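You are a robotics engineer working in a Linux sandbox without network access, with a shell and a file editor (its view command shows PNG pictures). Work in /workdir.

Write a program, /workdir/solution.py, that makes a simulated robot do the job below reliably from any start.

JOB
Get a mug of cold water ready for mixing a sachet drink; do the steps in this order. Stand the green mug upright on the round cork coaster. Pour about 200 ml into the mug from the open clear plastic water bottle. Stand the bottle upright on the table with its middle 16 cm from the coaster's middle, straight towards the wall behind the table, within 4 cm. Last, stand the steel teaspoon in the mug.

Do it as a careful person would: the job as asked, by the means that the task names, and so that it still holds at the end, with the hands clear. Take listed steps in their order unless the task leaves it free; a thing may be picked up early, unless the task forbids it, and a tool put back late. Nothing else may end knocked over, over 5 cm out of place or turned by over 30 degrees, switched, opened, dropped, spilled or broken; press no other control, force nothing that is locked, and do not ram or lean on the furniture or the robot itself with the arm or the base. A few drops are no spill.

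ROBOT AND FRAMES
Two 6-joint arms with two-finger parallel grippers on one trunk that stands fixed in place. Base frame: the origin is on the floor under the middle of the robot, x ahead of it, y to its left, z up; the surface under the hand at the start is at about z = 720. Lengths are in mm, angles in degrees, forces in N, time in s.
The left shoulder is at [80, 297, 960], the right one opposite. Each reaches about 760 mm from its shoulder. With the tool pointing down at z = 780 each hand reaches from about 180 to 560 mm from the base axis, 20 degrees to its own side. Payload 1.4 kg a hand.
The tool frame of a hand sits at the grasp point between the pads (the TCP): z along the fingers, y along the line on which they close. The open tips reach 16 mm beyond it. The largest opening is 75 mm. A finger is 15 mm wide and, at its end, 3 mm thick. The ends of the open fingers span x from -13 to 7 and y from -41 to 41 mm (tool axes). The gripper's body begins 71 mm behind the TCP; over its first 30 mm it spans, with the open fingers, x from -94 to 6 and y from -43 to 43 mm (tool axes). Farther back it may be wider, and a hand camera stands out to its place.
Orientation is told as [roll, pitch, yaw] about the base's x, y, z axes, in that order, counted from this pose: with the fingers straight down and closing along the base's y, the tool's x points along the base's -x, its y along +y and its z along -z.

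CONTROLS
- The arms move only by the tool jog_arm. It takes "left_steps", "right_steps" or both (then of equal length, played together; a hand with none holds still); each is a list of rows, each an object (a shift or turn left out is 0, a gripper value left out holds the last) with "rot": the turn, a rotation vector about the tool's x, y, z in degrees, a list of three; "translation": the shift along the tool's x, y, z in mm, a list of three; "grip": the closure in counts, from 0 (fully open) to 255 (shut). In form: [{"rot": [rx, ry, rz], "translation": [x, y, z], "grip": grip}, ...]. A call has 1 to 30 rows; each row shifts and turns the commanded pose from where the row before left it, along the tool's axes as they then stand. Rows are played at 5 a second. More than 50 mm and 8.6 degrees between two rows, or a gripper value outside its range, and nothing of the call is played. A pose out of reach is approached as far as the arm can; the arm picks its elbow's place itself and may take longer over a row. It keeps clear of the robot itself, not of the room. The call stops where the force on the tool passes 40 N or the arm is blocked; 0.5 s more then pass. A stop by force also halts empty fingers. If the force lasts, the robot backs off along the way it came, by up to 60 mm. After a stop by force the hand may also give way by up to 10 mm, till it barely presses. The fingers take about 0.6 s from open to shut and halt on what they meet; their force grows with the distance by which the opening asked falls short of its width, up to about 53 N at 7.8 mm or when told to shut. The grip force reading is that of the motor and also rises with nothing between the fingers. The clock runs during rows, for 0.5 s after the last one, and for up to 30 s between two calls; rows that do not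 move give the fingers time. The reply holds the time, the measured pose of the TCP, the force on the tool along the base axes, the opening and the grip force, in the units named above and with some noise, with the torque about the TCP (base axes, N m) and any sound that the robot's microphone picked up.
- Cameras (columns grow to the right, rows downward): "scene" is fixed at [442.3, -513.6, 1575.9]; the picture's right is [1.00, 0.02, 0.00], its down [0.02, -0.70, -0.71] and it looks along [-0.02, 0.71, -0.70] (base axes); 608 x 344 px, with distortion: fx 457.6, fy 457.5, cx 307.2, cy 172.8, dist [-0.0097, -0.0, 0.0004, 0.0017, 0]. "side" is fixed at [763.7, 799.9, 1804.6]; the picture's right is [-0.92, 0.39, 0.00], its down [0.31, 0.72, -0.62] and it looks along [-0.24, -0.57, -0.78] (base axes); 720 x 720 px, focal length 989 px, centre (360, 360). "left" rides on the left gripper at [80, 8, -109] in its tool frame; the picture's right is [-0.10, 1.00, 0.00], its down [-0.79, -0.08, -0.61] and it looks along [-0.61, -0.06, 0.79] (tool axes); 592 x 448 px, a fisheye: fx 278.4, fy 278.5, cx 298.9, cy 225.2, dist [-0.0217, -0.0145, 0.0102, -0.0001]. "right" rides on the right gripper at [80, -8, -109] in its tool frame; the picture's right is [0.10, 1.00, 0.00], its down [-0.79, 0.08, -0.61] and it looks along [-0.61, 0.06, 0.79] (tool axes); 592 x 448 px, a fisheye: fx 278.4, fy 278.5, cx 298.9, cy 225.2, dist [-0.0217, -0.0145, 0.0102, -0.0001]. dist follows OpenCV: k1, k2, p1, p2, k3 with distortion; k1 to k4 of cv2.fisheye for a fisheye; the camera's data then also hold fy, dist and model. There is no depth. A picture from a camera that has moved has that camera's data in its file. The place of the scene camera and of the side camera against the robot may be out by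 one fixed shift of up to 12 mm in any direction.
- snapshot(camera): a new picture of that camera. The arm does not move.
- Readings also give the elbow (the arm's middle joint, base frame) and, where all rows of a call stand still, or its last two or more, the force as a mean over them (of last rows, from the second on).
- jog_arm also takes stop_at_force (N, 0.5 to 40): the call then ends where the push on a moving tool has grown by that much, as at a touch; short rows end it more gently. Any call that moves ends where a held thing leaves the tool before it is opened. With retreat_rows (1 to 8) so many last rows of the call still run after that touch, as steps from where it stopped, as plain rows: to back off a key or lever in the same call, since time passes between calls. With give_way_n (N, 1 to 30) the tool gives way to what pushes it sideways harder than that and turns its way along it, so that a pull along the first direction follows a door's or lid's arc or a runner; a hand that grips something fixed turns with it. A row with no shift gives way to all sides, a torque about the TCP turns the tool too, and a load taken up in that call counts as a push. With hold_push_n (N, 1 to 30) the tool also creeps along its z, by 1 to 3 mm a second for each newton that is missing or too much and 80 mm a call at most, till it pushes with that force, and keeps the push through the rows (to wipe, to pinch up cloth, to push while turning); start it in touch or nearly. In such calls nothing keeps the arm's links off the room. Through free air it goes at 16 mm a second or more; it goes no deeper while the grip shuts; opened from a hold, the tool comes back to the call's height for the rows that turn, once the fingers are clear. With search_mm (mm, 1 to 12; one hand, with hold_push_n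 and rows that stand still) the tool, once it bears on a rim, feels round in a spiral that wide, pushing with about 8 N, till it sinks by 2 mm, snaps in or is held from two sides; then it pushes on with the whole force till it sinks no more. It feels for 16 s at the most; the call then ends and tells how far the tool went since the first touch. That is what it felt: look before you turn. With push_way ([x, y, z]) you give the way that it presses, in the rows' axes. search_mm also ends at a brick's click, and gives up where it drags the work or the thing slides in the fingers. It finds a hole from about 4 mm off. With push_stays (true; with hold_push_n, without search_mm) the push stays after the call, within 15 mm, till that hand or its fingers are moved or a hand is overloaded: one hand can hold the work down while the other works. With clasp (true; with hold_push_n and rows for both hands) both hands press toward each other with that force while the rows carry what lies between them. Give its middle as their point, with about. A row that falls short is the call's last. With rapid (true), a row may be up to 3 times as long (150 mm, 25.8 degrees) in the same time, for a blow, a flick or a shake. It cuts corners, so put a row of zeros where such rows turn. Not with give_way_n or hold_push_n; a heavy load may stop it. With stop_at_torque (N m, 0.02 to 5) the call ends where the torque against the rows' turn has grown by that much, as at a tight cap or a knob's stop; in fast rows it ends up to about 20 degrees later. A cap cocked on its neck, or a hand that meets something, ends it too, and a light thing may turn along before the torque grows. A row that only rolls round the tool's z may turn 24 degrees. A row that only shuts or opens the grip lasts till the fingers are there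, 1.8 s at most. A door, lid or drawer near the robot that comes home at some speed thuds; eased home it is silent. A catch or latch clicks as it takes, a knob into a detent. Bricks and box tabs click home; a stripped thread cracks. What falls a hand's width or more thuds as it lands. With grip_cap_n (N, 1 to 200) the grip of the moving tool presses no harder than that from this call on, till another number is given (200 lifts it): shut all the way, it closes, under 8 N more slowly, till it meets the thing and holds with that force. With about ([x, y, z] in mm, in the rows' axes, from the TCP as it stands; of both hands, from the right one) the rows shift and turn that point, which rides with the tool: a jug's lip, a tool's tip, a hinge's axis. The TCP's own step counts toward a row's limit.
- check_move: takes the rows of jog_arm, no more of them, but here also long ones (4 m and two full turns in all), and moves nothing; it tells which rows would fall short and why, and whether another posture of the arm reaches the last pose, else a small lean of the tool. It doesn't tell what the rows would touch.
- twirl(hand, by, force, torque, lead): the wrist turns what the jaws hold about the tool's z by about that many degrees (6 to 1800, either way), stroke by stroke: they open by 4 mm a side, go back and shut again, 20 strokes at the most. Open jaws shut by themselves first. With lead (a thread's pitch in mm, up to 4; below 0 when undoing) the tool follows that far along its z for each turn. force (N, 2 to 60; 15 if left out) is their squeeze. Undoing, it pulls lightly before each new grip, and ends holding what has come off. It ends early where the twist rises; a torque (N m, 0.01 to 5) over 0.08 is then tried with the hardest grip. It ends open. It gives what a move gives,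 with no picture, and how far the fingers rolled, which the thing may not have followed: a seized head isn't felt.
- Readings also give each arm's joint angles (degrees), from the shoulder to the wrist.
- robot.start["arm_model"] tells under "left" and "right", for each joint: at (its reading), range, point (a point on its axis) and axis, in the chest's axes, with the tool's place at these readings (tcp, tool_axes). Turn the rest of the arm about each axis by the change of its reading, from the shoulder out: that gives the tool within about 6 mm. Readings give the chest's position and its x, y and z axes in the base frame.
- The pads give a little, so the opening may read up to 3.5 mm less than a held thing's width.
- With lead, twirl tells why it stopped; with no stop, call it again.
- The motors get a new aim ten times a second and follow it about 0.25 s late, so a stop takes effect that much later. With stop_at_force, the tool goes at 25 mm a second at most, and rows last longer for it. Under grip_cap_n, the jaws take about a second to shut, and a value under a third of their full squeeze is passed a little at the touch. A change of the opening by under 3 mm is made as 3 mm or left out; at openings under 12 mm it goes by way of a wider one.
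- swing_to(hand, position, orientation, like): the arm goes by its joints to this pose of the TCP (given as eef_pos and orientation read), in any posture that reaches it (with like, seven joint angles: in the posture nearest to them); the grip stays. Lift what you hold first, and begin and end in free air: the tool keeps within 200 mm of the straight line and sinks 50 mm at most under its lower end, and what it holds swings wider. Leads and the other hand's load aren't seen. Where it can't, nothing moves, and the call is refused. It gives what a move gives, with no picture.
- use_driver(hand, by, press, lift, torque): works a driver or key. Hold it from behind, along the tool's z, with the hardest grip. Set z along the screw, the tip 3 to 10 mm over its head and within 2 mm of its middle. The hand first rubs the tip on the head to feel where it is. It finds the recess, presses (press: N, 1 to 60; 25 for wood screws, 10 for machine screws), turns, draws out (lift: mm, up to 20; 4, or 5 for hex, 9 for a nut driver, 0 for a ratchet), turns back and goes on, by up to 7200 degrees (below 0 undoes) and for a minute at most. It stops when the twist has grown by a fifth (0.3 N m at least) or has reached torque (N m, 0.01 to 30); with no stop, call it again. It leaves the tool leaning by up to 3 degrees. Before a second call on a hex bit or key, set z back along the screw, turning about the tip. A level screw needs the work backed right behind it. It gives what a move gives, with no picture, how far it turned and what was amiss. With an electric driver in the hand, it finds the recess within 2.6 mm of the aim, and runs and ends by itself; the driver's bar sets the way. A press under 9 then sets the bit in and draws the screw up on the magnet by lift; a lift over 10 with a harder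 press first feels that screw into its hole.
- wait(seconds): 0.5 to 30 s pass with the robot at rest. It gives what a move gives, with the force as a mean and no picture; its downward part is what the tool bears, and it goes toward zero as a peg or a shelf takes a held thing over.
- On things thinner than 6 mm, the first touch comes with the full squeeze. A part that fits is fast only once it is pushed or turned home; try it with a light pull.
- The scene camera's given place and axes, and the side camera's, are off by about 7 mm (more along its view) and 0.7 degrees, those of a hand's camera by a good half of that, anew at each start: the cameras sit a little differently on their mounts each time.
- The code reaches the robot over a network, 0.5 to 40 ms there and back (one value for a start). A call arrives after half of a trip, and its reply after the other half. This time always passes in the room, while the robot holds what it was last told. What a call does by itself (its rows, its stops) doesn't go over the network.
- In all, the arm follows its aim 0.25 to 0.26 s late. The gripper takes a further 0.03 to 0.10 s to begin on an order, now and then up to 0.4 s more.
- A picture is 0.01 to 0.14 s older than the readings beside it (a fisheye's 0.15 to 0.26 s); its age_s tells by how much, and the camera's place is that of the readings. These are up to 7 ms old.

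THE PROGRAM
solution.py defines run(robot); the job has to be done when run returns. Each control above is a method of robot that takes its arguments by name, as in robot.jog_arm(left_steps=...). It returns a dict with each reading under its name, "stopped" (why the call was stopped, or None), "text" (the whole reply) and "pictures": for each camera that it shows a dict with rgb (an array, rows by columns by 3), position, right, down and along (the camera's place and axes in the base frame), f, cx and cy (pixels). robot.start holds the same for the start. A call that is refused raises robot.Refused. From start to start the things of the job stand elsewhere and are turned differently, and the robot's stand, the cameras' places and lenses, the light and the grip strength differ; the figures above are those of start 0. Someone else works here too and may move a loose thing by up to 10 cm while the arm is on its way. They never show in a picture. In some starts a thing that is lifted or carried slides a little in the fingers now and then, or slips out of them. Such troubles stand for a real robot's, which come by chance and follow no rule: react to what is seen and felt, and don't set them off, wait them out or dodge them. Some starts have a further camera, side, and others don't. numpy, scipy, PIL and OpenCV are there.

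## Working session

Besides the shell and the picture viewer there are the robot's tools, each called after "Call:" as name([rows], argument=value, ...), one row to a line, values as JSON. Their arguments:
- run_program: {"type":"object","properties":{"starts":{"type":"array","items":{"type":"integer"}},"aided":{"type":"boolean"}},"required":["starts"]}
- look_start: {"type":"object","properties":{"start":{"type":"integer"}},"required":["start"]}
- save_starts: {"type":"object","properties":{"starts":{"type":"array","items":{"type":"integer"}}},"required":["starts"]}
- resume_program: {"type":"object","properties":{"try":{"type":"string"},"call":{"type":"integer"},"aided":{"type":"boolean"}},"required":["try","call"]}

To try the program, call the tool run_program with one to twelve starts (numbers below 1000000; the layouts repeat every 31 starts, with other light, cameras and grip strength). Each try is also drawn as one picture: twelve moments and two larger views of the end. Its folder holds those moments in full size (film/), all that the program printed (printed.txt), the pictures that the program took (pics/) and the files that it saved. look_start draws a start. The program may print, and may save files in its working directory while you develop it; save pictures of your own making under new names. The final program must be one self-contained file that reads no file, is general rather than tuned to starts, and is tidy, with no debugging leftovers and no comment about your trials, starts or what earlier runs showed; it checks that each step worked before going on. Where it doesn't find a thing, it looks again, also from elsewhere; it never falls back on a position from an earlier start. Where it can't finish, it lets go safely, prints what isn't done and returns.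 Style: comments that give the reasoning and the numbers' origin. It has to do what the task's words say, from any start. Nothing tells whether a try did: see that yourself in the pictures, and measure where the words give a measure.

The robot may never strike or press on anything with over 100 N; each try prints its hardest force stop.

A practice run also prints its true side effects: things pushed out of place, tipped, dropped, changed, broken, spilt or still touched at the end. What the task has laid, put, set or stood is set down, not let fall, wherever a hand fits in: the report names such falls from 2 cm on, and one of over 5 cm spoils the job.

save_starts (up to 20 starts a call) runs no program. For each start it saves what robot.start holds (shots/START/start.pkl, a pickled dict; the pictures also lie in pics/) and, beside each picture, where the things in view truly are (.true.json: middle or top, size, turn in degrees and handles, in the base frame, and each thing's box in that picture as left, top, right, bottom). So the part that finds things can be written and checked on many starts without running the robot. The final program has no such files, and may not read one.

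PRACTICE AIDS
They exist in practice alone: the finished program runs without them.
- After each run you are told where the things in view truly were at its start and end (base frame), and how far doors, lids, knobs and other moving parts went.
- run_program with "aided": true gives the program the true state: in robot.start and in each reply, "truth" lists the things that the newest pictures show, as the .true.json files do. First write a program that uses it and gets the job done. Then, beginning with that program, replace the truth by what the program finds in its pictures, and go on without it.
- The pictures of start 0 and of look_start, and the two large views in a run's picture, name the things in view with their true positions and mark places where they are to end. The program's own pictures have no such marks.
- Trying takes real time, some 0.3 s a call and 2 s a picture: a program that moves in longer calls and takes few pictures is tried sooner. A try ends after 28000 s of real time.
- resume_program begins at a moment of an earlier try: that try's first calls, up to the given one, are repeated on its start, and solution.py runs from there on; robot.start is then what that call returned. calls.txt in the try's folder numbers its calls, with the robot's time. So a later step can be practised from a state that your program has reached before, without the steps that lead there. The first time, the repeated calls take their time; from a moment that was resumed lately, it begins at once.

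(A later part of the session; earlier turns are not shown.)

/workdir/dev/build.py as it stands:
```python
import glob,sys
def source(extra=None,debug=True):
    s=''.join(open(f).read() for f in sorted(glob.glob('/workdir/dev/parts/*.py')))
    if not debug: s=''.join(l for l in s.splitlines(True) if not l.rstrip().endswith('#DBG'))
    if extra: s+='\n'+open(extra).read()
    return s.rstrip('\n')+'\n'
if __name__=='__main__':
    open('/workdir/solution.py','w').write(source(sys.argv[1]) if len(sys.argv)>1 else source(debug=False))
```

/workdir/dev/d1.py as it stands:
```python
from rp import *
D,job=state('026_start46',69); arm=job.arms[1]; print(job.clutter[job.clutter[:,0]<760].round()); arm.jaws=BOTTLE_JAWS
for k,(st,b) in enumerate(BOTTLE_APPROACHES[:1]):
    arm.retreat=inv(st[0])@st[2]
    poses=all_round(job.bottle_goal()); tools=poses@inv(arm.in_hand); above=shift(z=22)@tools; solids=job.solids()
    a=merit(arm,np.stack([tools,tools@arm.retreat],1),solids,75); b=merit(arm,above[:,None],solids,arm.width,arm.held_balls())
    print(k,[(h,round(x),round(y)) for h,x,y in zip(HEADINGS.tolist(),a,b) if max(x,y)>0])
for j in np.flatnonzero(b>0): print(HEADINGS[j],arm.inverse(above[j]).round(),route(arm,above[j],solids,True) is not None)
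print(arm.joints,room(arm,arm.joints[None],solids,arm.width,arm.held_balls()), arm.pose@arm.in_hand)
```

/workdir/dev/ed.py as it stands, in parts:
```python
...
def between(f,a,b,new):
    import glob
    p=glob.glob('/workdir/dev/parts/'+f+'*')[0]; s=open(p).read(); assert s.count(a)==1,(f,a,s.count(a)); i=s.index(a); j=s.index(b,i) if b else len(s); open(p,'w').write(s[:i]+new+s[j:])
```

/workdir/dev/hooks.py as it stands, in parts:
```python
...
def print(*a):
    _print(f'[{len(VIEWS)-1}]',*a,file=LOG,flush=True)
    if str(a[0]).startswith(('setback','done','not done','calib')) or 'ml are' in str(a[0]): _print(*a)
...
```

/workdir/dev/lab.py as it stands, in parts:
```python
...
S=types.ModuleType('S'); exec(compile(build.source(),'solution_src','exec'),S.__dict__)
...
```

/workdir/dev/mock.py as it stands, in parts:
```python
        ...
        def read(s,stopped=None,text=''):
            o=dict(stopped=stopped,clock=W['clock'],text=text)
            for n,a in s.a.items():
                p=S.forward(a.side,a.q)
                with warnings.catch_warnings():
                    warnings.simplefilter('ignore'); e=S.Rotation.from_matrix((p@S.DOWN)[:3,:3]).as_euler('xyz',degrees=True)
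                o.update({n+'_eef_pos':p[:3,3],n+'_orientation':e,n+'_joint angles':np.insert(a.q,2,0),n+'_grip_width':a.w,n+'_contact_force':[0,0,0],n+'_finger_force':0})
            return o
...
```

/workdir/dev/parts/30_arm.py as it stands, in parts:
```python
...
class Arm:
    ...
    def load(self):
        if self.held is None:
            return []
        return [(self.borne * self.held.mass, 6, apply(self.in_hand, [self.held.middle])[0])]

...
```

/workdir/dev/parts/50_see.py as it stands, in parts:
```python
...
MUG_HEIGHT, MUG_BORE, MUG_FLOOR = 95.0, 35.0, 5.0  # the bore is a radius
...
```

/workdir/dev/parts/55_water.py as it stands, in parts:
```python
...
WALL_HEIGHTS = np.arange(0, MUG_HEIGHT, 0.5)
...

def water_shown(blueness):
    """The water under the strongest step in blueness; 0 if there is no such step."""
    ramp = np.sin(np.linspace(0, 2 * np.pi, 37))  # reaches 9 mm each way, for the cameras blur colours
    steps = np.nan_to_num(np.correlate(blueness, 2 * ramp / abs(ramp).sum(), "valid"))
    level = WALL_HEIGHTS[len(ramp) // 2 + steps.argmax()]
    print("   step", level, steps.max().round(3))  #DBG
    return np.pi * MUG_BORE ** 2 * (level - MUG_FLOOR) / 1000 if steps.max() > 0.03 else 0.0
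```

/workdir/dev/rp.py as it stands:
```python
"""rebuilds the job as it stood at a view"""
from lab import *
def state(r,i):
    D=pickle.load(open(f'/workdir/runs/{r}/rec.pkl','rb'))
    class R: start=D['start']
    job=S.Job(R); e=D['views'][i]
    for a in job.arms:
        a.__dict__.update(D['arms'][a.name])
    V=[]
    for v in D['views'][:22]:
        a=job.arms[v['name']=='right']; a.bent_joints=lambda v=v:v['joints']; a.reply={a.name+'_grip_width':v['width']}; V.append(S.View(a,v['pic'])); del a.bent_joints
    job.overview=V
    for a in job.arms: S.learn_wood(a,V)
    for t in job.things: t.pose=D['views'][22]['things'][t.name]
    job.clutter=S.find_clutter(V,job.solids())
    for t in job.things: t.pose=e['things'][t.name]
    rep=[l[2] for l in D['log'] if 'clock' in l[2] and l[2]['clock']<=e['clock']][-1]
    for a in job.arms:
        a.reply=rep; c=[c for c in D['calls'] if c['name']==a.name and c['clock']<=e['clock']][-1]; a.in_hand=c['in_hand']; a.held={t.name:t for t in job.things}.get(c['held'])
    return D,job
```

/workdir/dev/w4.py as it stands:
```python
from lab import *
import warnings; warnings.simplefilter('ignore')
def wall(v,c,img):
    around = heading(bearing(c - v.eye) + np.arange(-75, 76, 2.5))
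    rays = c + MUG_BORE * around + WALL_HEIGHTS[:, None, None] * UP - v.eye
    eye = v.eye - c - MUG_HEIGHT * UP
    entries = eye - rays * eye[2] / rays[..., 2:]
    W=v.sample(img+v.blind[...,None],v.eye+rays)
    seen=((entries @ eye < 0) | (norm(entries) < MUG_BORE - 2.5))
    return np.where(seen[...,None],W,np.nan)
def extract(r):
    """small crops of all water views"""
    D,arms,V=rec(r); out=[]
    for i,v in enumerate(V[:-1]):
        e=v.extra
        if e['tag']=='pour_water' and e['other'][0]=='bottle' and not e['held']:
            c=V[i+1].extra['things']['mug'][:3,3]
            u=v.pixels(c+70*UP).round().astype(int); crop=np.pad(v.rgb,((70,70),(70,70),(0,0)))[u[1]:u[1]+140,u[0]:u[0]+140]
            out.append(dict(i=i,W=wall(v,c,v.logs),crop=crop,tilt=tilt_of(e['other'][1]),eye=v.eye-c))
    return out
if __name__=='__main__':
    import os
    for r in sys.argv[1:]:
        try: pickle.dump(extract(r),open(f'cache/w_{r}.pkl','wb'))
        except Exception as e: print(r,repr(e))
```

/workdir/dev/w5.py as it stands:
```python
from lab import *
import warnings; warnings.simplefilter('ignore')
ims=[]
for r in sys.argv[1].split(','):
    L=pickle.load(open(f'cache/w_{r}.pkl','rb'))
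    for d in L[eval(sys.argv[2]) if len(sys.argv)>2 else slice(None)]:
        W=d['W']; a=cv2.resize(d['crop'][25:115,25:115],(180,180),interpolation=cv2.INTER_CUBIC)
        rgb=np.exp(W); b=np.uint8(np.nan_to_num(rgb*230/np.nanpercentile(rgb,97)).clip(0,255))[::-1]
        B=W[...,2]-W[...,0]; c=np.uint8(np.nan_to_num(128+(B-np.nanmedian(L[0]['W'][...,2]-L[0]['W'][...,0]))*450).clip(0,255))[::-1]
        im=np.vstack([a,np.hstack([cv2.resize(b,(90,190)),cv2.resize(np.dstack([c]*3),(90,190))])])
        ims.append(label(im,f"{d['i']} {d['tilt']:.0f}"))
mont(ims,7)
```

```bash
cd /workdir/dev; python w4.py 026_start49; python w5.py 026_start49; grep -n "step\|tilt\|setback\|watch" /workdir/runs/026_start49/log.txt | head -70
```

```text
14:[23] watch -150 [-218.9 -126.4  218.1] 71
33:[35] watch 120 [-86.8 150.3 301.8] 100
36:[37]    step 55.0 0.007
37:[37]   tilt 0.0 0.4 water 0
40:[39]    step 70.0 0.01
41:[39]   tilt 45.5 45.7 water 0
44:[41]    step 73.0 0.026
45:[41]   tilt 70.1 70.1 water 0
48:[43]    step 73.0 0.032
49:[43]   tilt 72.6 73.0 water 262
51:[44]    step 36.0 0.007
52:[44]   tilt 0.0 5.0 water 0
54:[44] setback: 'pour water' has not worked out
63:[47] watch 120 [-86.8 150.3 301.8] 100
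66:[49]    step 44.5 0.024
67:[49]   tilt 0.0 0.2 water 0
70:[51]    step 44.5 0.033
71:[51]   tilt 45.3 45.4 water 152
74:[53]    step 43.5 0.025
75:[53]   tilt 70.1 70.2 water 0
76:[53] setback: the waterline is lost from sight
96:[65] watch 120 [-86.8 150.3 301.8] 100
99:[67]    step 41.5 0.023
100:[67]   tilt 0.0 0.2 water 0
103:[69]    step 45.0 0.033
104:[69]   tilt 45.0 45.2 water 154
107:[71]    step 34.5 0.02
108:[71]   tilt 70.1 70.2 water 0
109:[71] setback: the waterline is lost from sight
118:[82] watch 135 [-181.8  181.8  401.4] 97
121:[84]    step 36.0 0.018
122:[84]   tilt 0.0 0.6 water 0
125:[86]    step 40.0 0.017
126:[86]   tilt 44.9 45.4 water 0
129:[88]    step 30.5 0.015
130:[88]   tilt 69.3 69.1 water 0
133:[90]    step 39.5 0.017
134:[90]   tilt 72.2 72.1 water 0
137:[92]    step 43.0 0.015
138:[92]   tilt 74.3 74.2 water 0
141:[94]    step 33.5 0.018
142:[94]   tilt 76.8 76.5 water 0
145:[96]    step 13.5 0.02
146:[96]   tilt 79.4 79.3 water 0
149:[98]    step 26.0 0.063
150:[98]   tilt 82.1 82.2 water 81
153:[100]    step 37.0 0.072
154:[100]   tilt 84.5 84.3 water 123
157:[102]    step 48.0 0.097
158:[102]   tilt 86.6 86.3 water 165
161:[104]    step 55.0 0.065
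162:[104]   tilt 87.6 87.2 water 192
165:[106]    step 58.0 0.073
166:[106]   tilt 87.9 87.6 water 204
168:[107]    step 58.5 0.078
169:[107]   tilt 0.0 0.8 water 206
188:[117] watch -105 [ -60.5 -225.9  230. ] 104
```

View /workdir/dev/o.png

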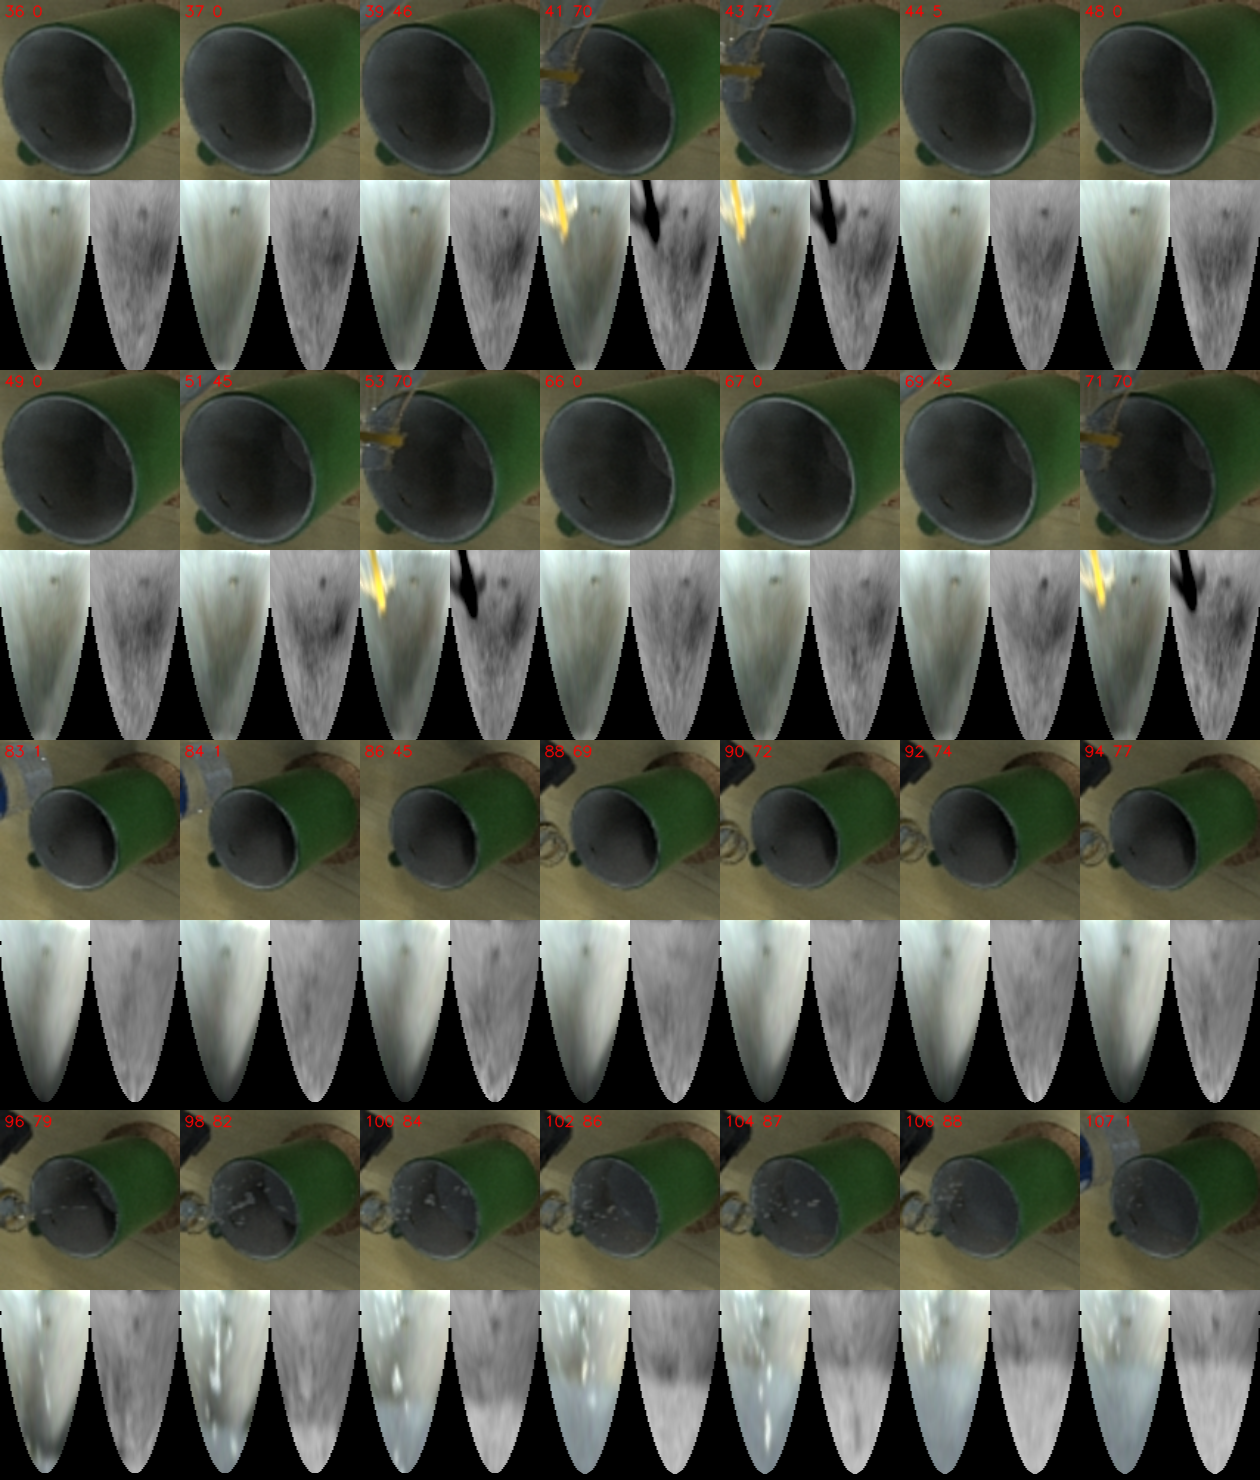

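```bash
cd /workdir/dev; ls cache/w_*; for r in 026_start45 026_start46 026_start50; do [ -f cache/w_$r.pkl ] || python w4.py $r; done
cat > w8.py <<'E'
from lab import *
import warnings; warnings.simplefilter('ignore')
def med(A,q=50): return np.where(np.isfinite(A).sum(1)>8,np.nanpercentile(A,q,axis=1),np.nan)
def step(b):
    ramp = np.sin(np.linspace(0, 2 * np.pi, 37))
    steps = np.nan_to_num(np.correlate(b, 2 * ramp / abs(ramp).sum(), "valid")); k=steps.argmax()
    return WALL_HEIGHTS[18+k],steps[k],np.nanmean(b[k:k+16]),np.nanmean(b[:k+16])
def lin(W,p=1,q=50):
    rgb=np.exp(W); top=np.nanmedian(rgb[140:176],(0,1)); rel=rgb/top
    return med((rel[...,2]-rel[...,0])/np.maximum(rel[...,0],p),q)
for f in sorted(glob.glob('cache/w_*.pkl')):
    L=pickle.load(open(f,'rb'))
    if len(L)<3: continue
    print(f, 'eye',L[0]['eye'].round())
    for dry in (1,0):
        d=np.nan_to_num(lin(L[1]['W']))*dry
        print(f'  {dry}',' '.join('%2.0f:%3.0f/%-3.0f'%(a,b*1000,c*1000) for a,b,c,e in (step(lin(x['W'])-d) for x in L[2:][-(30 if '49' in f else 11):])))
E
python w8.py
```

```text
cache/w_016_start0.pkl
cache/w_016_start1.pkl
cache/w_016_start2.pkl
cache/w_016_start5.pkl
cache/w_017_start0.pkl
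cache/w_017_start12.pkl
cache/w_017_start13.pkl
cache/w_017_start7.pkl
cache/w_024_start16.pkl
cache/w_024_start24.pkl
cache/w_024_start28.pkl
cache/w_024_start5.pkl
cache/w_026_start49.pkl
cache/w_016_start0.pkl eye [-196.  196.  380.]
  1  9: 30/35   9: 29/42   9: 35/46   9: 36/45   9: 29/44  15: 53/62  32: 67/78  44: 78/79  55: 80/77  58: 88/90  60:107/98 
  0  9: 30/35   9: 29/42   9: 35/46   9: 36/45   9: 29/44  15: 57/62  32: 69/72  44: 86/69  54: 80/60  58: 84/69  60:103/76 
cache/w_016_start1.pkl eye [-198.  198.  381.]
  1 31: 10/6   32:  5/6   28:  7/6   30:  8/8   64:  8/10  29:  8/6   28: 47/55  39: 57/69  51: 59/78  58: 69/87  58: 70/85 
  0 34:  9/-4  38: 10/-4  48:  5/-10 48:  7/-9  45:  6/-10 52:  5/-12 28: 42/45  39: 64/63  51: 65/64  58: 69/70  58: 71/69 
cache/w_016_start2.pkl eye [-92. 165. 290.]
  1 38: 10/13  39: 10/14  86:  9/6   38: 12/14  38:  8/15  41: 14/11  28: 30/44  42: 59/81  54: 95/105 58:104/115 58:103/118
  0 39: 35/-3  40: 38/-5  42: 33/-5  40: 38/-6  42: 36/-8  42: 43/-10 28: 38/38  42: 89/59  54: 95/49  58: 94/57  57: 94/60 
cache/w_016_start5.pkl eye [  4. 278. 382.]
  1 26: 13/-29 78: 21/-0 
  0 26: 31/-9  36: 16/-5 
cache/w_017_start0.pkl eye [-126.  127.  306.]
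  1 24:  9/10  26:  9/7   24: 13/8   26: 12/4   26: 14/4    9: 33/38  22: 57/54  35: 59/73  50: 69/110 56: 89/118 56: 82/111
  0 40:  8/-4  44: 11/-6  40: 13/-6  42: 12/-11 49: 13/-21  9: 43/52  20: 58/57  35: 70/72  49: 83/96  56: 88/92  55: 83/85 
cache/w_017_start12.pkl eye [-193.  111.  427.]
  1 14: 17/11  14: 10/-0  56: 12/8   46: 13/15   9: 25/23  12: 45/56  34: 39/48  49: 41/68  54: 58/83  58: 72/89  59: 72/87 
  0 39: 19/-2  35: 12/-15 53: 13/-20 45: 21/-3   9: 14/6   14: 36/38  34: 45/39  49: 49/45  52: 63/65  58: 65/62  58: 63/57 
cache/w_017_start13.pkl eye [-220.  127.  401.]
  1 58: 14/3   58: 18/-12 27: 13/2   86: 13/-12 44: 14/7   14: 45/50  26: 56/65  42: 65/80  54: 70/77  59: 76/77  58: 73/86 
  0 39: 11/-14 56: 12/-33 86: 12/-15 86: 17/-11 44: 14/-13 13: 41/32  26: 53/46  41: 64/65  54: 71/60  58: 68/58  56: 67/69 
cache/w_017_start7.pkl eye [-128. -227.  402.]
  1 30: 13/5   40: 10/3   33: 13/5   14: 13/3   78:  9/8   18: 74/86  30: 69/80  44: 67/89  58: 70/85  58: 71/92 
  0 28:  9/-28 62:  8/-14 56:  6/-14 28:  7/-33 51:  3/-18 18: 71/51  30: 63/51  44: 60/68  58: 72/72  58: 73/80 
cache/w_024_start16.pkl eye [-223.  132.  400.]
  1 29:  8/6   28:  8/5   28:  9/7   86: 15/5   26:  8/0   14: 17/21  22: 47/59  38: 49/59  51: 65/79  60: 64/76  61: 68/80 
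  0 33:  4/-4  40:  3/-8  34:  5/-5  86: 12/5   22:  4/-9  14: 21/18  22: 48/54  38: 54/54  52: 66/67  60: 65/67  60: 68/71 
cache/w_024_start24.pkl eye [-105. -183.  347.]
  1 34: 17/21  32: 20/27  22: 24/44  30: 22/31  22: 25/50  20: 18/41  20: 77/97  32: 94/115 50: 81/96  56: 81/103 56: 84/111
  0 14: 14/4   20: 14/5   22: 18/1   22: 16/5   21: 19/8   20: 14/-2  20: 72/54  33: 76/76  50: 83/74  56: 82/78  56: 85/87 
cache/w_024_start28.pkl eye [-87. 153. 307.]
  1 64: 19/11  64: 19/24  62: 18/19  62: 16/15  62: 15/16   9: 48/53  25: 54/55  40: 62/73  52: 84/110 55: 93/111 54: 87/109
  0 48: 26/-30 45: 20/-23 42: 18/-18 40: 26/-15 40: 20/-19  9: 40/38  24: 52/46  39: 85/55  51:103/65  54:100/60  54: 98/60 
cache/w_024_start5.pkl eye [  2. 214. 348.]
  1 82: 22/33  80: 15/33  78: 19/38  80: 25/47  40: 11/46  11: 62/101 24: 77/142 39: 98/172 54: 75/154 61: 89/179 60: 96/119
  0 57:  7/-2  44:  7/4   51: 11/10  48:  9/17  56:  6/14  10: 58/76  24: 78/115 39: 90/143 53: 88/132 60: 86/145 60: 96/86 
cache/w_026_start45.pkl eye [-184.  182.  402.]
  1 40: 23/-7  40: 24/-1  46: 22/-14 42: 37/17  20: 60/43  40: 66/57  48: 94/62  52: 95/69  54: 89/73  58: 90/69  56: 96/81 
  0 40: 28/-23 40: 29/-17 46: 26/-31 42: 42/1   20: 57/29  40: 71/42  48: 97/42  52: 97/47  54: 91/51  58: 92/45  56: 98/59 
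cache/w_026_start46.pkl eye [-184.  106.  346.]
  1 62:  9/1   74:  7/3   26: 10/9   13: 37/49  30: 43/58  44: 62/72  50: 47/65  54: 68/80  56: 68/77  56: 76/91  56: 71/82 
  0 42: 10/-13 46: 12/-10 34:  8/-7  13: 40/42  32: 47/48  44: 68/58  49: 53/50  53: 68/62  55: 65/57  56: 73/69  56: 68/61 
cache/w_026_start49.pkl eye [-88. 153. 303.]
  1 47:  9/2   74: 22/51  74: 28/37  38:  8/9   45: 19/14  43:  9/6   44: 19/8   74: 31/56  64: 14/14  66: 17/14  44: 18/7   73: 21/59  67: 18/27  20: 13/20  22: 19/27  74: 34/30  72: 23/31  86: 25/8   86: 26/5   77: 26/23  26: 65/94  37: 63/95  48: 79/102 56: 57/107 60: 76/126 60: 82/125
  0 48: 26/-39 38: 18/25  48: 24/0   49: 23/-41 46: 35/-25 44: 24/-31 44: 33/-29 44: 26/23  46: 25/-28 42: 23/-15 45: 33/-31 34: 20/36  26: 14/-10 36: 18/-24 40: 17/-24 31: 15/-17 40: 17/-24 43: 15/-26 34: 18/-11 14: 20/29  26: 63/63  37: 73/66  48: 97/61  55: 65/57  58: 73/71  58: 78/67 
cache/w_026_start50.pkl eye [-180.  181.  401.]
  1 32:  6/3   62:  6/9   33:  6/8   12: 32/42  23: 52/77  38: 53/81  48: 58/82  54: 64/89  56: 62/88  59: 67/98  56: 63/92 
  0 48:  7/-5  36:  5/2   35:  6/5   12: 31/41  23: 56/76  39: 57/76  48: 61/76  54: 68/80  56: 65/81  58: 65/89  56: 65/84 
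```

```bash
cd /workdir/dev; python d1.py; grep -n "spot spoon" /workdir/runs/026_start45/log.txt | tail -12; sed -n '/hold/p;/setback/p;/down/p;/\] bottle/p;/\] spoon/p;/grasp/p;/closed/p' /workdir/runs/026_start46/log.txt
```

```text
[[ 730. -430.  106.  779.]
 [ 755.  180.   83.  810.]
 [ 740.  300.   43.  748.]
 [ 630. -600.   28.  736.]
 [ 580. -600.   23.  735.]
 [ 545. -200.   22.  743.]
 [ 600. -575.   18.  750.]]
0 []
[ 38.31  48.8   88.39 -12.1   58.68 -20.25] [24.99] [[  0.97  -0.26  -0.   488.31]
 [  0.26   0.97  -0.01 128.78]
 [  0.     0.01   1.   749.4 ]
 [  0.     0.     0.     1.  ]]
189:[138]   spot spoon r 6 [33.1  3.   0. ] 67 0.46
190:[138]   spot spoon r 6 [32.7  2.7  0. ] 67 0.46
191:[138]   spot spoon r 6 [0. 0. 0.] 67 0.46
199:[160]   spot spoon r 22 [33.1  3.   0. ] 67 0.65
202:[161]   spot spoon l 1 [-1.8 -0.   0. ] 68 0.94
203:[162]   spot spoon l 1 [0. 0. 0.] 68 0.92
214:[185]   spot spoon r 22 [0. 0. 0.] -84 0.24
222:[207]   spot spoon r 22 [ 0.3 -1.6  0. ] -63 0.29
230:[229]   spot spoon r 22 [0. 0. 0.] -84 0.24
238:[251]   spot spoon r 22 [0. 0. 0.] -84 0.24
246:[273]   spot spoon r 22 [0. 0. 0.] 126 0.25
254:[295]   spot spoon r 22 [-0.   0.1  0. ] -64 0.29
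[23]   at grasp [-0.8  0.5 -0.1] [ 5.8 -1.3  0.4]
[23]   closed 6.0 50.3
[24]   down [-0.1  0.  -0.9] [-1.3  1.1  3.7]
[24]   down [ 1.  -0.6 -0.3] [-1.3  0.5  4.2]
[30] bottle right 43 4 [ 38.  43. 120. -49.  70.  -9.] [ 0.5  0.8 -0.4]
[35]   at grasp [ 0.5  0.4 -0.3] [ 0.9  0.7 -2.6]
[35]   closed 58.6 12.9
[37]   hold [ 0.  0. -0. -0.] 0.94 58.2
[40]   hold [ 3.9  0.5 -5.7  2. ] 0.9 58.4
[42]   hold [ 3.7  0.7 -6.1  2.6] 0.89 58.4
[44]   hold [ 3.5  1.  -7.2  2.5] 0.9 58.4
[46]   hold [ 3.6  1.  -6.9  2.6] 0.9 58.2
[48]   hold [ 3.6  1.  -6.9  2.6] 0.89 58.2
[50]   hold [ 3.5  1.1 -7.2  2.5] 0.89 58.2
[52]   hold [ 3.6  1.  -7.3  2.5] 0.89 58.1
[54]   hold [ 3.6  1.  -7.3  2.5] 0.89 58.1
[56]   hold [ 3.5  1.  -7.4  2.7] 0.9 58.0
[58]   hold [ 3.5  1.  -7.4  2.7] 0.9 57.7
[60]   hold [ 3.5  1.  -7.3  2.7] 0.9 57.7
[62]   hold [ 3.5  1.  -7.2  2.7] 0.9 57.7
[64]   hold [ 3.5  1.  -7.1  2.7] 0.9 57.7
[66]   hold [ 3.5  1.  -7.1  2.8] 0.9 57.7
[69]   hold [ 3.6  0.9 -6.6  2.1] 0.9 57.6
[69] setback: no clear way for the right hand
[72]   hold [ 3.7  0.7 -6.3  1.8] 0.9 57.6
[72] setback: no clear way for the right hand
[73]   hold [ 3.8  0.6 -5.8 -1.2] 0.91 57.7
[73]   down [ 1.5  3.  -1.3] [-2.8 -2.3  2.6]
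[73]   down [ 1.9  4.1 -0.6] [-0.1  0.   2.9]
[95] bottle right 43 4 [ 39.  43. 119. -48.  71.  -8.] [ 0.5  0.8 -0.4]
[100]   at grasp [-0.4  0.3  0.2] [-1.8 -2.4  2.2]
[100]   closed 57.9 12.3
[102]   hold [ 0.1 -0.1  0.2  0.1] 0.95 57.1
[103]   hold [ 0.3 -0.3  1.   0.3] 0.9 57.1
[103]   down [ 7.4  5.2 19.1] [-2.4 -3.  -0.1]
[103]   down [ 1.3 -0.1  3.9] [ 7.2  6.8 -2.6]
[125] spoon left 26 1 [ -2.  27. 149. -31.  92.  17.] [ 0.6 -0.1 -0.8]
[127]   at grasp [ 3.4  2.2 -3.9] [-15.9  -0.6  31.4]
[127] setback: the left arm was stopped: stopped in row 1 (left hand): the force on the tool passed its limit at 40 N (the readings are from after the stop); the commanded pose is now the measured one
[133] spoon left 28 1 [ -0.  28. 146. -27.  91.   2.] [ 0.6 -0.  -0.8]
[135]   at grasp [-2.6  0.5  3.2] [-10.2  -1.6  20.8]
[135]   closed 5.9 50.2
```

```bash
cd /workdir/runs; for d in 024* 025* 026*; do echo "## $d"; awk '/\] spoon (left|right)/{f=1;print} f&&/at grasp|closed|in grip|setback/{print} /in grip|setback/{f=0}' $d/log.txt; done
```

```text
## 024_start16
[68] spoon left 36 1 [ -6.  44. 110.  -7.  89.  -3.] [-0.6  0.  -0.8]
[70]   at grasp [-2.4  0.6  3.6] [-0.2 -1.3  6.9]
[70]   closed 5.9 52.3
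[70]   in grip [ 3.6 -1.  -5. ]
[76] spoon left 35 1 [-17.  63.  67.  51.  90.  13.] [-0.  0. -1.]
[78]   at grasp [-2.  -0.3  0.7] [-6.4 -2.   4.4]
[78]   closed 7.3 52.4
[78]   in grip [ 2.6 -0.6 -0.8]
## 024_start24
[68] spoon left 34 1 [ 17.  38. 116.  26.  90.  29.] [ 0. -0. -1.]
[70]   at grasp [1.  0.7 1.2] [-3.9  0.8 10.5]
[70]   closed 5.4 58.2
[70]   in grip [ 0.2 -0.7 -0.9]
[76] spoon left 36 1 [ -1.  23. 155. -32.  89.  -1.] [ 0.6  0.  -0.8]
[78]   at grasp [-4.   0.3  5.2] [-6.4  1.3 17. ]
[78]   closed 5.9 57.8
[78]   in grip [ 10.7  -0.8 -10.2]
## 024_start28
[70] spoon left 34 1 [  4.  63.  66.  28. 117.  47.] [-0.6  0.  -0.8]
[72]   at grasp [ 0.4 -1.6  3. ] [-2.2 -0.1  0.9]
[72]   closed 5.3 59.6
[72]   in grip [-0.8  2.3 -4.9]
[78] spoon left 35 1 [-1. 60. 70. 50. 90.  3.] [-0.  0. -1.]
[80]   at grasp [-3.7 -0.2  4.8] [-6.7 -0.1  1.8]
[80]   closed 7.7 60.0
[80]   in grip [ 3.7 -0.3 -4.9]
## 024_start5
[72] spoon left 33 1 [ 25.  64.  64.  42.  75. -54.] [-0.3  0.  -1. ]
[73] setback: the spoon has been moved
[79] spoon left 33 1 [ 14.  70.  54.  37.  61. -55.] [-0.6  0.  -0.8]
[81]   at grasp [0.6 1.9 0.8] [-0.8  0.5  4.5]
[81]   closed 5.1 58.5
[81]   in grip [ 1.9 -3.1 -2.8]
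[87] spoon left 35 1 [11. 67. 59. 54. 90. 12.] [-0.  0. -1.]
[89]   at grasp [ 0.4 -0.7 -0.4] [0.2 0.  4.7]
[89]   closed 7.0 57.5
[89]   in grip [0.4 1.1 0.3]
## 025_start37
[68] spoon left 25 1 [32. 60. 75. 42. 83. 30.] [-0.   0.1 -1. ]
[70]   at grasp [-1.5 -1.6 -2.2] [ 1.2 -0.9  3.6]
[70]   closed 7.0 54.3
[70]   in grip [ 1.3 -1.2  0.8]
## 025_start39
## 025_start40
[69] spoon left 34 1 [-20.  37. 118.   3.  72. -39.] [ 0.5  0.  -0.9]
[71]   at grasp [0.5 1.2 1.5] [-4.7 -0.7 11. ]
[71]   closed 6.8 60.2
[71]   in grip [ 1.4 -1.9 -2.7]
## 025_start42
[70] spoon left 35 1 [ 19.  32. 136. -21.  85.  -8.] [ 0.6 -0.  -0.8]
[72]   at grasp [-1.4  0.4  1.2] [-10.8   4.2  15.8]
[72]   closed 6.2 56.4
[72]   in grip [ 8.  -1.5 -6.2]
## 026_start45
[116] spoon left 24 1 [-5. 70. 53. 51. 85. 52.] [-0.   0.1 -1. ]
[118]   at grasp [-0.1 -0.4 -0.6] [-0.3 -0.7  3.4]
[118]   closed 7.3 55.0
[118]   in grip [ 2.5  3.6 -0.7]
[124] spoon left 33 1 [  0.  68.  54.  49. 106.  63.] [-0.3  0.  -1. ]
[126]   at grasp [-6.2 -5.7 -3.1] [-13.1   0.8   2.2]
[126]   closed 1.6 55.2
[126]   in grip [6.9 6.6 3.5]
[160] spoon left 32 1 [ 21.  65.  69.  45. 110. -92.] [ 0.3 -0.  -0.9]
[162]   at grasp [0.7 3.4 0.4] [ 3.3 -3.   2.9]
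[162]   closed 6.8 54.8
[162]   in grip [-1.  -3.  -1.7]
## 026_start46
[125] spoon left 26 1 [ -2.  27. 149. -31.  92.  17.] [ 0.6 -0.1 -0.8]
[127]   at grasp [ 3.4  2.2 -3.9] [-15.9  -0.6  31.4]
[127] setback: the left arm was stopped: stopped in row 1 (left hand): the force on the tool passed its limit at 40 N (the readings are from after the stop); the commanded pose is now the measured one
[133] spoon left 28 1 [ -0.  28. 146. -27.  91.   2.] [ 0.6 -0.  -0.8]
[135]   at grasp [-2.6  0.5  3.2] [-10.2  -1.6  20.8]
[135]   closed 5.9 50.2
[135]   in grip [10.7 -0.6 -9.2]
## 026_start49
[115] spoon left 35 1 [ 17.  43. 109.   2. 102.  24.] [ 0.5  0.  -0.9]
[117]   at grasp [-0.8 -0.4  1.2] [-3.3  0.8  9. ]
[117]   closed 7.0 49.8
[117]   in grip [ 2.   0.3 -2.3]
## 026_start50
[74] spoon left 36 1 [ -6.  45. 106.  -4.  92.   2.] [ 0.6 -0.  -0.8]
[76]   at grasp [0.9 0.5 7.6] [-1.2  1.7  5.6]
[76]   closed 7.4 59.9
[76]   in grip [ 0.6  2.7 -7.8]
```

```bash
cd /workdir/runs; for d in 024* 025* 026*; do echo "## $d"; grep "down\|dipped" $d/log.txt; done; cat /workdir/dev/hooks.py
```

```text
## 024_start16
[24]   down [ 4.1 -1.2  0.3] [-0.4 -0.3  0.3]
[24]   down [ 4.4 -0.9  0.2] [0.8 0.6 2.6]
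[62]   down [-0.3  0.5 -7.3] [-9.4 -5.3  0.8]
[62]   down [-0.   1.7 -6.5] [-0.2 -0.2  0.8]
[70]   down [ 1.4  0.6 -0.9] [-1.8 -0.4  3.1]
[70]   down [ 1.3  1.2 -0.9] [-1.2 -0.9  3.2]
[79]   dipped [-0.5  0.8  4.5]
## 024_start24
[24]   down [7.2 5.4 6.3] [-1.6 -1.5  1.7]
[24]   down [8.4 6.2 7.6] [0.9 2.1 2.4]
[62]   down [ 2.3 -1.5 -2.3] [-2.3  0.3  0.8]
[62]   down [ 1.  -0.8 -4.2] [-3.2  0.4  1.3]
[70]   down [ 0.1 -0.7 -0.3] [-0.5  0.6  3.1]
[70]   down [ 0.6 -0.   0.3] [2.1 0.5 2.6]
[79]   dipped [-1.  -0.5  1.5]
## 024_start28
[24]   down [-1.6  0.  -4.5] [-0.3  1.1  1.6]
[24]   down [-1.   0.2 -4. ] [-4.5  2.3  1.1]
[64]   down [ 0.2 -0.1 -5.7] [-3.6 -2.8  0.7]
[64]   down [ 1.5 -0.2 -4.8] [-6.5 -3.7  2.5]
[72]   down [ 3.4 -0.4 -3.6] [0.9 0.7 2.8]
[72]   down [ 3.5 -0.4 -3.6] [0.5 1.  2.3]
[81]   dipped [-1.1 -1.1 -1.3]
## 024_start5
[24]   down [3.2 2.8 0.4] [0.7 0.  1.1]
[24]   down [4.2 3.1 1.4] [-0.3  0.7  3. ]
[66]   down [-0.9  0.4 -3.5] [-5.8 -1.   0.9]
[66]   down [-2.8  0.9 -4.5] [ 4.7 -0.1 -0.8]
[81]   down [ 5.1 -0.8 -0.9] [-3.5  1.4  5.7]
[81]   down [ 6.3 -1.1 -0.5] [-1.   1.1  1.2]
[90]   dipped [ 0.6 -0.1  3.9]
## 025_start37
[24]   down [2.2 1.6 3. ] [-3.4 -1.7  4.3]
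[24]   down [2.6 3.8 4. ] [3.7 3.6 1.9]
[62]   down [ 0.9 -0.8 -4.5] [-3.   2.2  0.1]
[62]   down [ 2.4 -0.6 -4.6] [ 7.3 -3.9 -0.2]
[71]   dipped [-0.4  0.3  0.9]
## 025_start39
[24]   down [ 2.5  1.6 -2.9] [-0.2  0.2  1.9]
[24]   down [ 2.7  2.1 -2.7] [0.8 2.5 2.3]
[66]   down [ 2.5  2.7 -0.3] [-1.5 -1.7  5.6]
[66]   down [4.2 4.5 0.6] [-0.7  1.3 -2.4]
[106]   down [6.6 2.5 0.3] [-1.7 -0.6  5.4]
[106]   down [8.2 3.8 0.8] [ 0.9 -2.2  2.7]
[146]   down [3.2 2.7 0.6] [-2.4  0.   4. ]
[146]   down [3.8 4.  1.2] [ 0.3 -1.1  2.5]
[187]   down [ 4.5  3.2 -0.2] [-1.9 -1.7  5.4]
[187]   down [5.9 4.4 0.1] [-2.7 -0.3  0.8]
[227]   down [4.3 3.7 0.4] [-2.6 -1.5  5. ]
[227]   down [6.5 4.9 1.5] [-1.1 -0.3  2.9]
[267]   down [ 6.6  0.7 -1. ] [-0.5 -1.9  2.4]
[267]   down [ 9.2  1.6 -1.1] [ 0.3 -0.9  3.9]
## 025_start40
[24]   down [ 3.1 -0.1  1.9] [-1.1 -0.1  7.1]
[24]   down [ 3.8 -1.5  3.1] [ 2.8 -0.2  3.2]
[63]   down [ 2.2 -1.6 -2.1] [-1.7  1.8  0.6]
[63]   down [ 2.8 -1.2 -1.9] [ 3.1 -2.   0.3]
[72]   dipped [-3.1 -1.9  2.6]
## 025_start42
[24]   down [ 2.2 -1.1 -0.4] [-1.3  0.2  1.7]
[24]   down [ 3.2 -1.7  0.4] [-2.3  1.6  3.9]
[64]   down [ 1.2  1.4 -2.8] [-10.1  -2.6   1.8]
[64]   down [ 2.2  1.9 -1.8] [3.9 1.6 1.1]
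[73]   dipped [-0.3 -0.9  2.1]
## 026_start45
[32]   down [9.6 9.5 6.3] [-0.9 -1.6  4.5]
[32]   down [11.3 10.2  8.2] [-0.3 -0.2  2.4]
[53]   down [ 0.1  9.4 -1. ] [-2.5 -0.4  3.9]
[53]   down [ 0.5 10.5  0.2] [ 0.4 -0.3  0.9]
[110]   down [6.8 6.3 5.7] [-3.4 -3.1  3.1]
[110]   down [8.  6.  6.7] [-2.6 -1.3  3.2]
[126]   down [0.6 0.7 3.1] [2.3 0.9 4.6]
[126]   down [1.  0.7 3.9] [ 5.5 -0.8  1.2]
[163]   dipped [0.8 0.8 4.9]
## 026_start46
[24]   down [-0.1  0.  -0.9] [-1.3  1.1  3.7]
[24]   down [ 1.  -0.6 -0.3] [-1.3  0.5  4.2]
[73]   down [ 1.5  3.  -1.3] [-2.8 -2.3  2.6]
[73]   down [ 1.9  4.1 -0.6] [-0.1  0.   2.9]
[103]   down [ 7.4  5.2 19.1] [-2.4 -3.  -0.1]
[103]   down [ 1.3 -0.1  3.9] [ 7.2  6.8 -2.6]
[136]   dipped [-1.  -0.8  0.9]
## 026_start49
[24]   down [ 8.7 -5.8  8.4] [-3.9  2.2  3.2]
[24]   down [ 9.8 -6.4  9.9] [ 1.1 -0.4  4.2]
[54]   down [ 3.4  2.4 -2.8] [-2.8 -1.5  0.4]
[54]   down [ 5.7  4.1 -0.8] [-0.6 -1.1  4.4]
[109]   down [-1.2  0.6 -5.3] [-6.8 -3.5  0.6]
[109]   down [-0.9  0.9 -4.6] [-4.9 -2.1  1.2]
[118]   dipped [-4.2  0.4  2.3]
## 026_start50
[24]   down [ 0.6 -0.9  2.3] [-0.7  0.6  6.2]
[24]   down [ 0.6 -3.   3.1] [-0.1  0.5  2.6]
[68]   down [ 1.5  1.4 -3.4] [-1.6 -0.3  0.2]
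[68]   down [ 1.6  3.  -2.5] [-0.5 -0.5  2.2]
[77]   dipped [ 0.6 -0.7  7.6]
import pickle, time
class Rec:
    def __init__(s,robot): s.r=robot; s.log=[]; s.Refused=robot.Refused; s.start=robot.start
    def __getattr__(s,n):
        def f(**k):
            o=getattr(s.r,n)(**k); s.log.append((n,k,{a:b for a,b in o.items() if a!='pictures'})); return o
        return f
VIEWS=[]; TAG=['survey']; JOB=[]; CALLS=[]
_vi=View.__init__
def _vi2(s,arm,pic):
    _vi(s,arm,pic); VIEWS.append(dict(name=arm.name,joints=s.joints,pic=pic,tag=TAG[0],width=arm.width,truth=arm.robot.log[-1][2].get('truth'),clock=arm.reply['clock'],held=arm.held and arm.held.name,in_hand=arm.in_hand,things={t.name:t.pose for t in JOB[0].things},other=(arm.other.held and arm.other.held.name,arm.other.pose@arm.other.in_hand)))
View.__init__=_vi2
np.set_printoptions(precision=1,suppress=True,linewidth=200)
_ac=Arm.call
def _ac2(s,rows,**k):
    try: _ac(s,rows,**k)
    finally: CALLS.append(dict(name=s.name,aim=inverse(s.side,s.aim),read=s.read('joint angles')[JOINTS],motion=s.motion.copy(),tau=torques(s.side,s.joints,s.load),trim=s.trim.copy(),n=len(rows),tag=TAG[0],held=s.held and s.held.name,pose=s.pose,in_hand=s.in_hand,force=s.read('contact_force'),stopped=s.reply['stopped'],clock=s.reply['clock'],width=s.width))
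Arm.call=_ac2
_ji=Job.__init__
def _ji2(s,r): _ji(s,r); JOB.append(s)
Job.__init__=_ji2
LOG=open('log.txt','w'); _print=print
def print(*a):
    _print(f'[{len(VIEWS)-1}]',*a,file=LOG,flush=True)
    if str(a[0]).startswith(('setback','done','not done','calib')) or 'ml are' in str(a[0]): _print(*a)
def tagged(name):
    f=getattr(Job,name)
    @functools.wraps(f)
    def g(s,*a):
        TAG[0]=name if s.overview else 'survey'; print('==',name,round(max(a.reply['clock'] for a in s.arms)),round(time.process_time())); return f(s,*a)
    setattr(Job,name,g)
for n in ('look_round','place_mug','pour_water','stand_bottle','stand_spoon','shift_spoon','sort_out'): tagged(n)
_run=run
def run(robot):
    robot=Rec(robot)
    try: _run(robot)
    finally:
        job=JOB[0]; print('end',round(time.process_time()))
        pickle.dump(dict(start=robot.start,views=VIEWS,calls=CALLS,arms={a.name:dict(offsets=a.offsets,mount=a.mount,base=a.base,field=getattr(a,'field',None)) for a in job.arms},log=robot.log,things={t.name:t.pose for t in job.things}),open('rec.pkl','wb'))
```

```bash
cd /workdir/dev; cp -r parts parts_v6; cat ed.py; cat > e3.py <<'E'
from ed import *
# water
between('55','def water_shown(blueness):','XXXX_END','') if False else None
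s=open('parts/55_water.py').read()
s=s[:s.index('def water_shown')]+'''def water_shown(blueness, dry):
    """The water under the strongest step in blueness that the dry wall did not have; 0 if there is none."""
    ramp = np.sin(np.linspace(0, 2 * np.pi, 37)) / 11.4  # reaches 9 mm each way, for the cameras blur colours
    below = np.correlate(blueness, ramp.clip(0), "valid")
    steps = np.where(below > 0.02, np.correlate(blueness - dry, ramp, "valid"), 0)
    level = WALL_HEIGHTS[len(ramp) // 2 + np.nan_to_num(steps).argmax()]
    print("   step", level, np.nan_to_num(steps).max().round(3))  #DBG
    if np.nan_to_num(steps).max() < np.interp(level, [30, 70], [0.03, 0.045]):  # deeper water is bluer
        return 0.0
    return np.pi * MUG_BORE ** 2 * (level - MUG_FLOOR) / 1000
'''
open('parts/55_water.py','w').write(s)
E
python e3.py; python -c "
import numpy as np; r=np.sin(np.linspace(0,2*np.pi,37)); print(abs(r).sum()/2)"
cat > w9.py <<'E'
from lab import *
import warnings; warnings.simplefilter('ignore')
def med(A,q=50): return np.where(np.isfinite(A).sum(1)>8,np.nanpercentile(A,q,axis=1),np.nan)
def lin(W,p=1,q=50):
    rgb=np.exp(W); top=np.nanmedian(rgb[140:176],(0,1)); rel=rgb/top
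    return med((rel[...,2]-rel[...,0])/np.maximum(rel[...,0],p),q)
S.print=lambda *a:None
for f in sorted(glob.glob('cache/w_*.pkl')):
    L=pickle.load(open(f,'rb'))
    if len(L)<3: continue
    for dry in (1,0):
        d=np.nan_to_num(lin(L[1]['W']))*dry
        print(f[8:-4],dry,' '.join('%3.0f'%water_shown(lin(x['W']),d) for x in L[2:]))
E
python w9.py
```

```text
def sub(f,a,b,n=1):
    import glob
    p=glob.glob('/workdir/dev/parts/'+f+'*')[0]; s=open(p).read(); assert s.count(a)>=1,(f,a); assert n==0 or s.count(a)==n,(f,a,s.count(a)); open(p,'w').write(s.replace(a,b))
def between(f,a,b,new):
    import glob
    p=glob.glob('/workdir/dev/parts/'+f+'*')[0]; s=open(p).read(); assert s.count(a)==1,(f,a,s.count(a)); i=s.index(a); j=s.index(b,i) if b else len(s); open(p,'w').write(s[:i]+new+s[j:])
11.430052302761343
016_start0 1   0   0   0   0   0   0   0   0   0  15  15   0   0   0   0  15   0   0  15  15   0  38 104 148 192 204 210
016_start0 0   0   0   0   0   0   0   0   0   0  15  15   0   0   0   0  15   0   0  15  15   0  38 104 148 190 204 210
016_start1 1   0   0   0   0   0   0   0   0  87 131 177 206 204
016_start1 0   0   0   0   0   0   0   0   0  87 131 177 204 202
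016_start2 1   0   0   0   0   0   0   0  87 142 190 204 202
016_start2 0   0   0   0   0   0   0   0  90 142 189 202 200
016_start5 1   0   0
016_start5 0   0   0
017_start0 1   0   0   0   0   0   0  15  63 115 171 196 194
017_start0 0   0   0   0   0   0   0  15  60 115 169 194 192
017_start12 1   0   0   0   0   0   0  29 110 169 187 206 208
017_start12 0   0   0   0   0   0   0  33 112 169 181 202 206
017_start13 1   0   0   0   0   0  35  83 140 189 208 202
017_start13 0   0   0   0   0   0  31  83 139 187 206 198
017_start7 1   0   0   0   0   0  48  98 148 204 202
017_start7 0   0   0   0   0   0  50  94 152 206 204
024_start16 1   0   0   0   0   0   0  67 129 177 212 216
024_start16 0   0   0   0   0   0   0  63 129 179 210 214
024_start24 1   0   0   0   0   0   0  60 106 171 194 194
024_start24 0   0   0   0   0   0   0  60 108 171 194 194
024_start28 1   0   0   0   0   0   0  15  77 133 179 192 190
024_start28 0   0   0   0   0   0   0  15  75 131 177 189 187
024_start5 1   0   0   0   0   0   0   0  23  73 131 187 216 212
024_start5 0   0   0   0   0   0   0   0  19  75 131 185 214 210
026_start45 1   0   0   0   0   0   0   0   0  58 133 165 181 187 202 194
026_start45 0   0   0   0   0   0   0   0   0  60 133 165 181 187 202 194
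026_start46 1   0   0   0   0   0   0   0  31  98 150 171 187 194 198 196
026_start46 0   0   0   0   0   0   0   0  31 102 150 169 185 192 198 194
026_start49 1   0   0   0   0   0   0   0   0   0   0   0   0   0   0   0   0   0   0   0   0  79 123 165 198 210 210
026_start49 0   0   0   0   0   0   0   0   0   0   0   0   0   0   0   0   0   0   0   0   0  81 123 165 192 204 206
026_start50 1   0   0   0   0   0   0  29  69 129 167 187 196 208 198
026_start50 0   0   0   0   0   0   0  29  69 131 167 187 194 206 196
```

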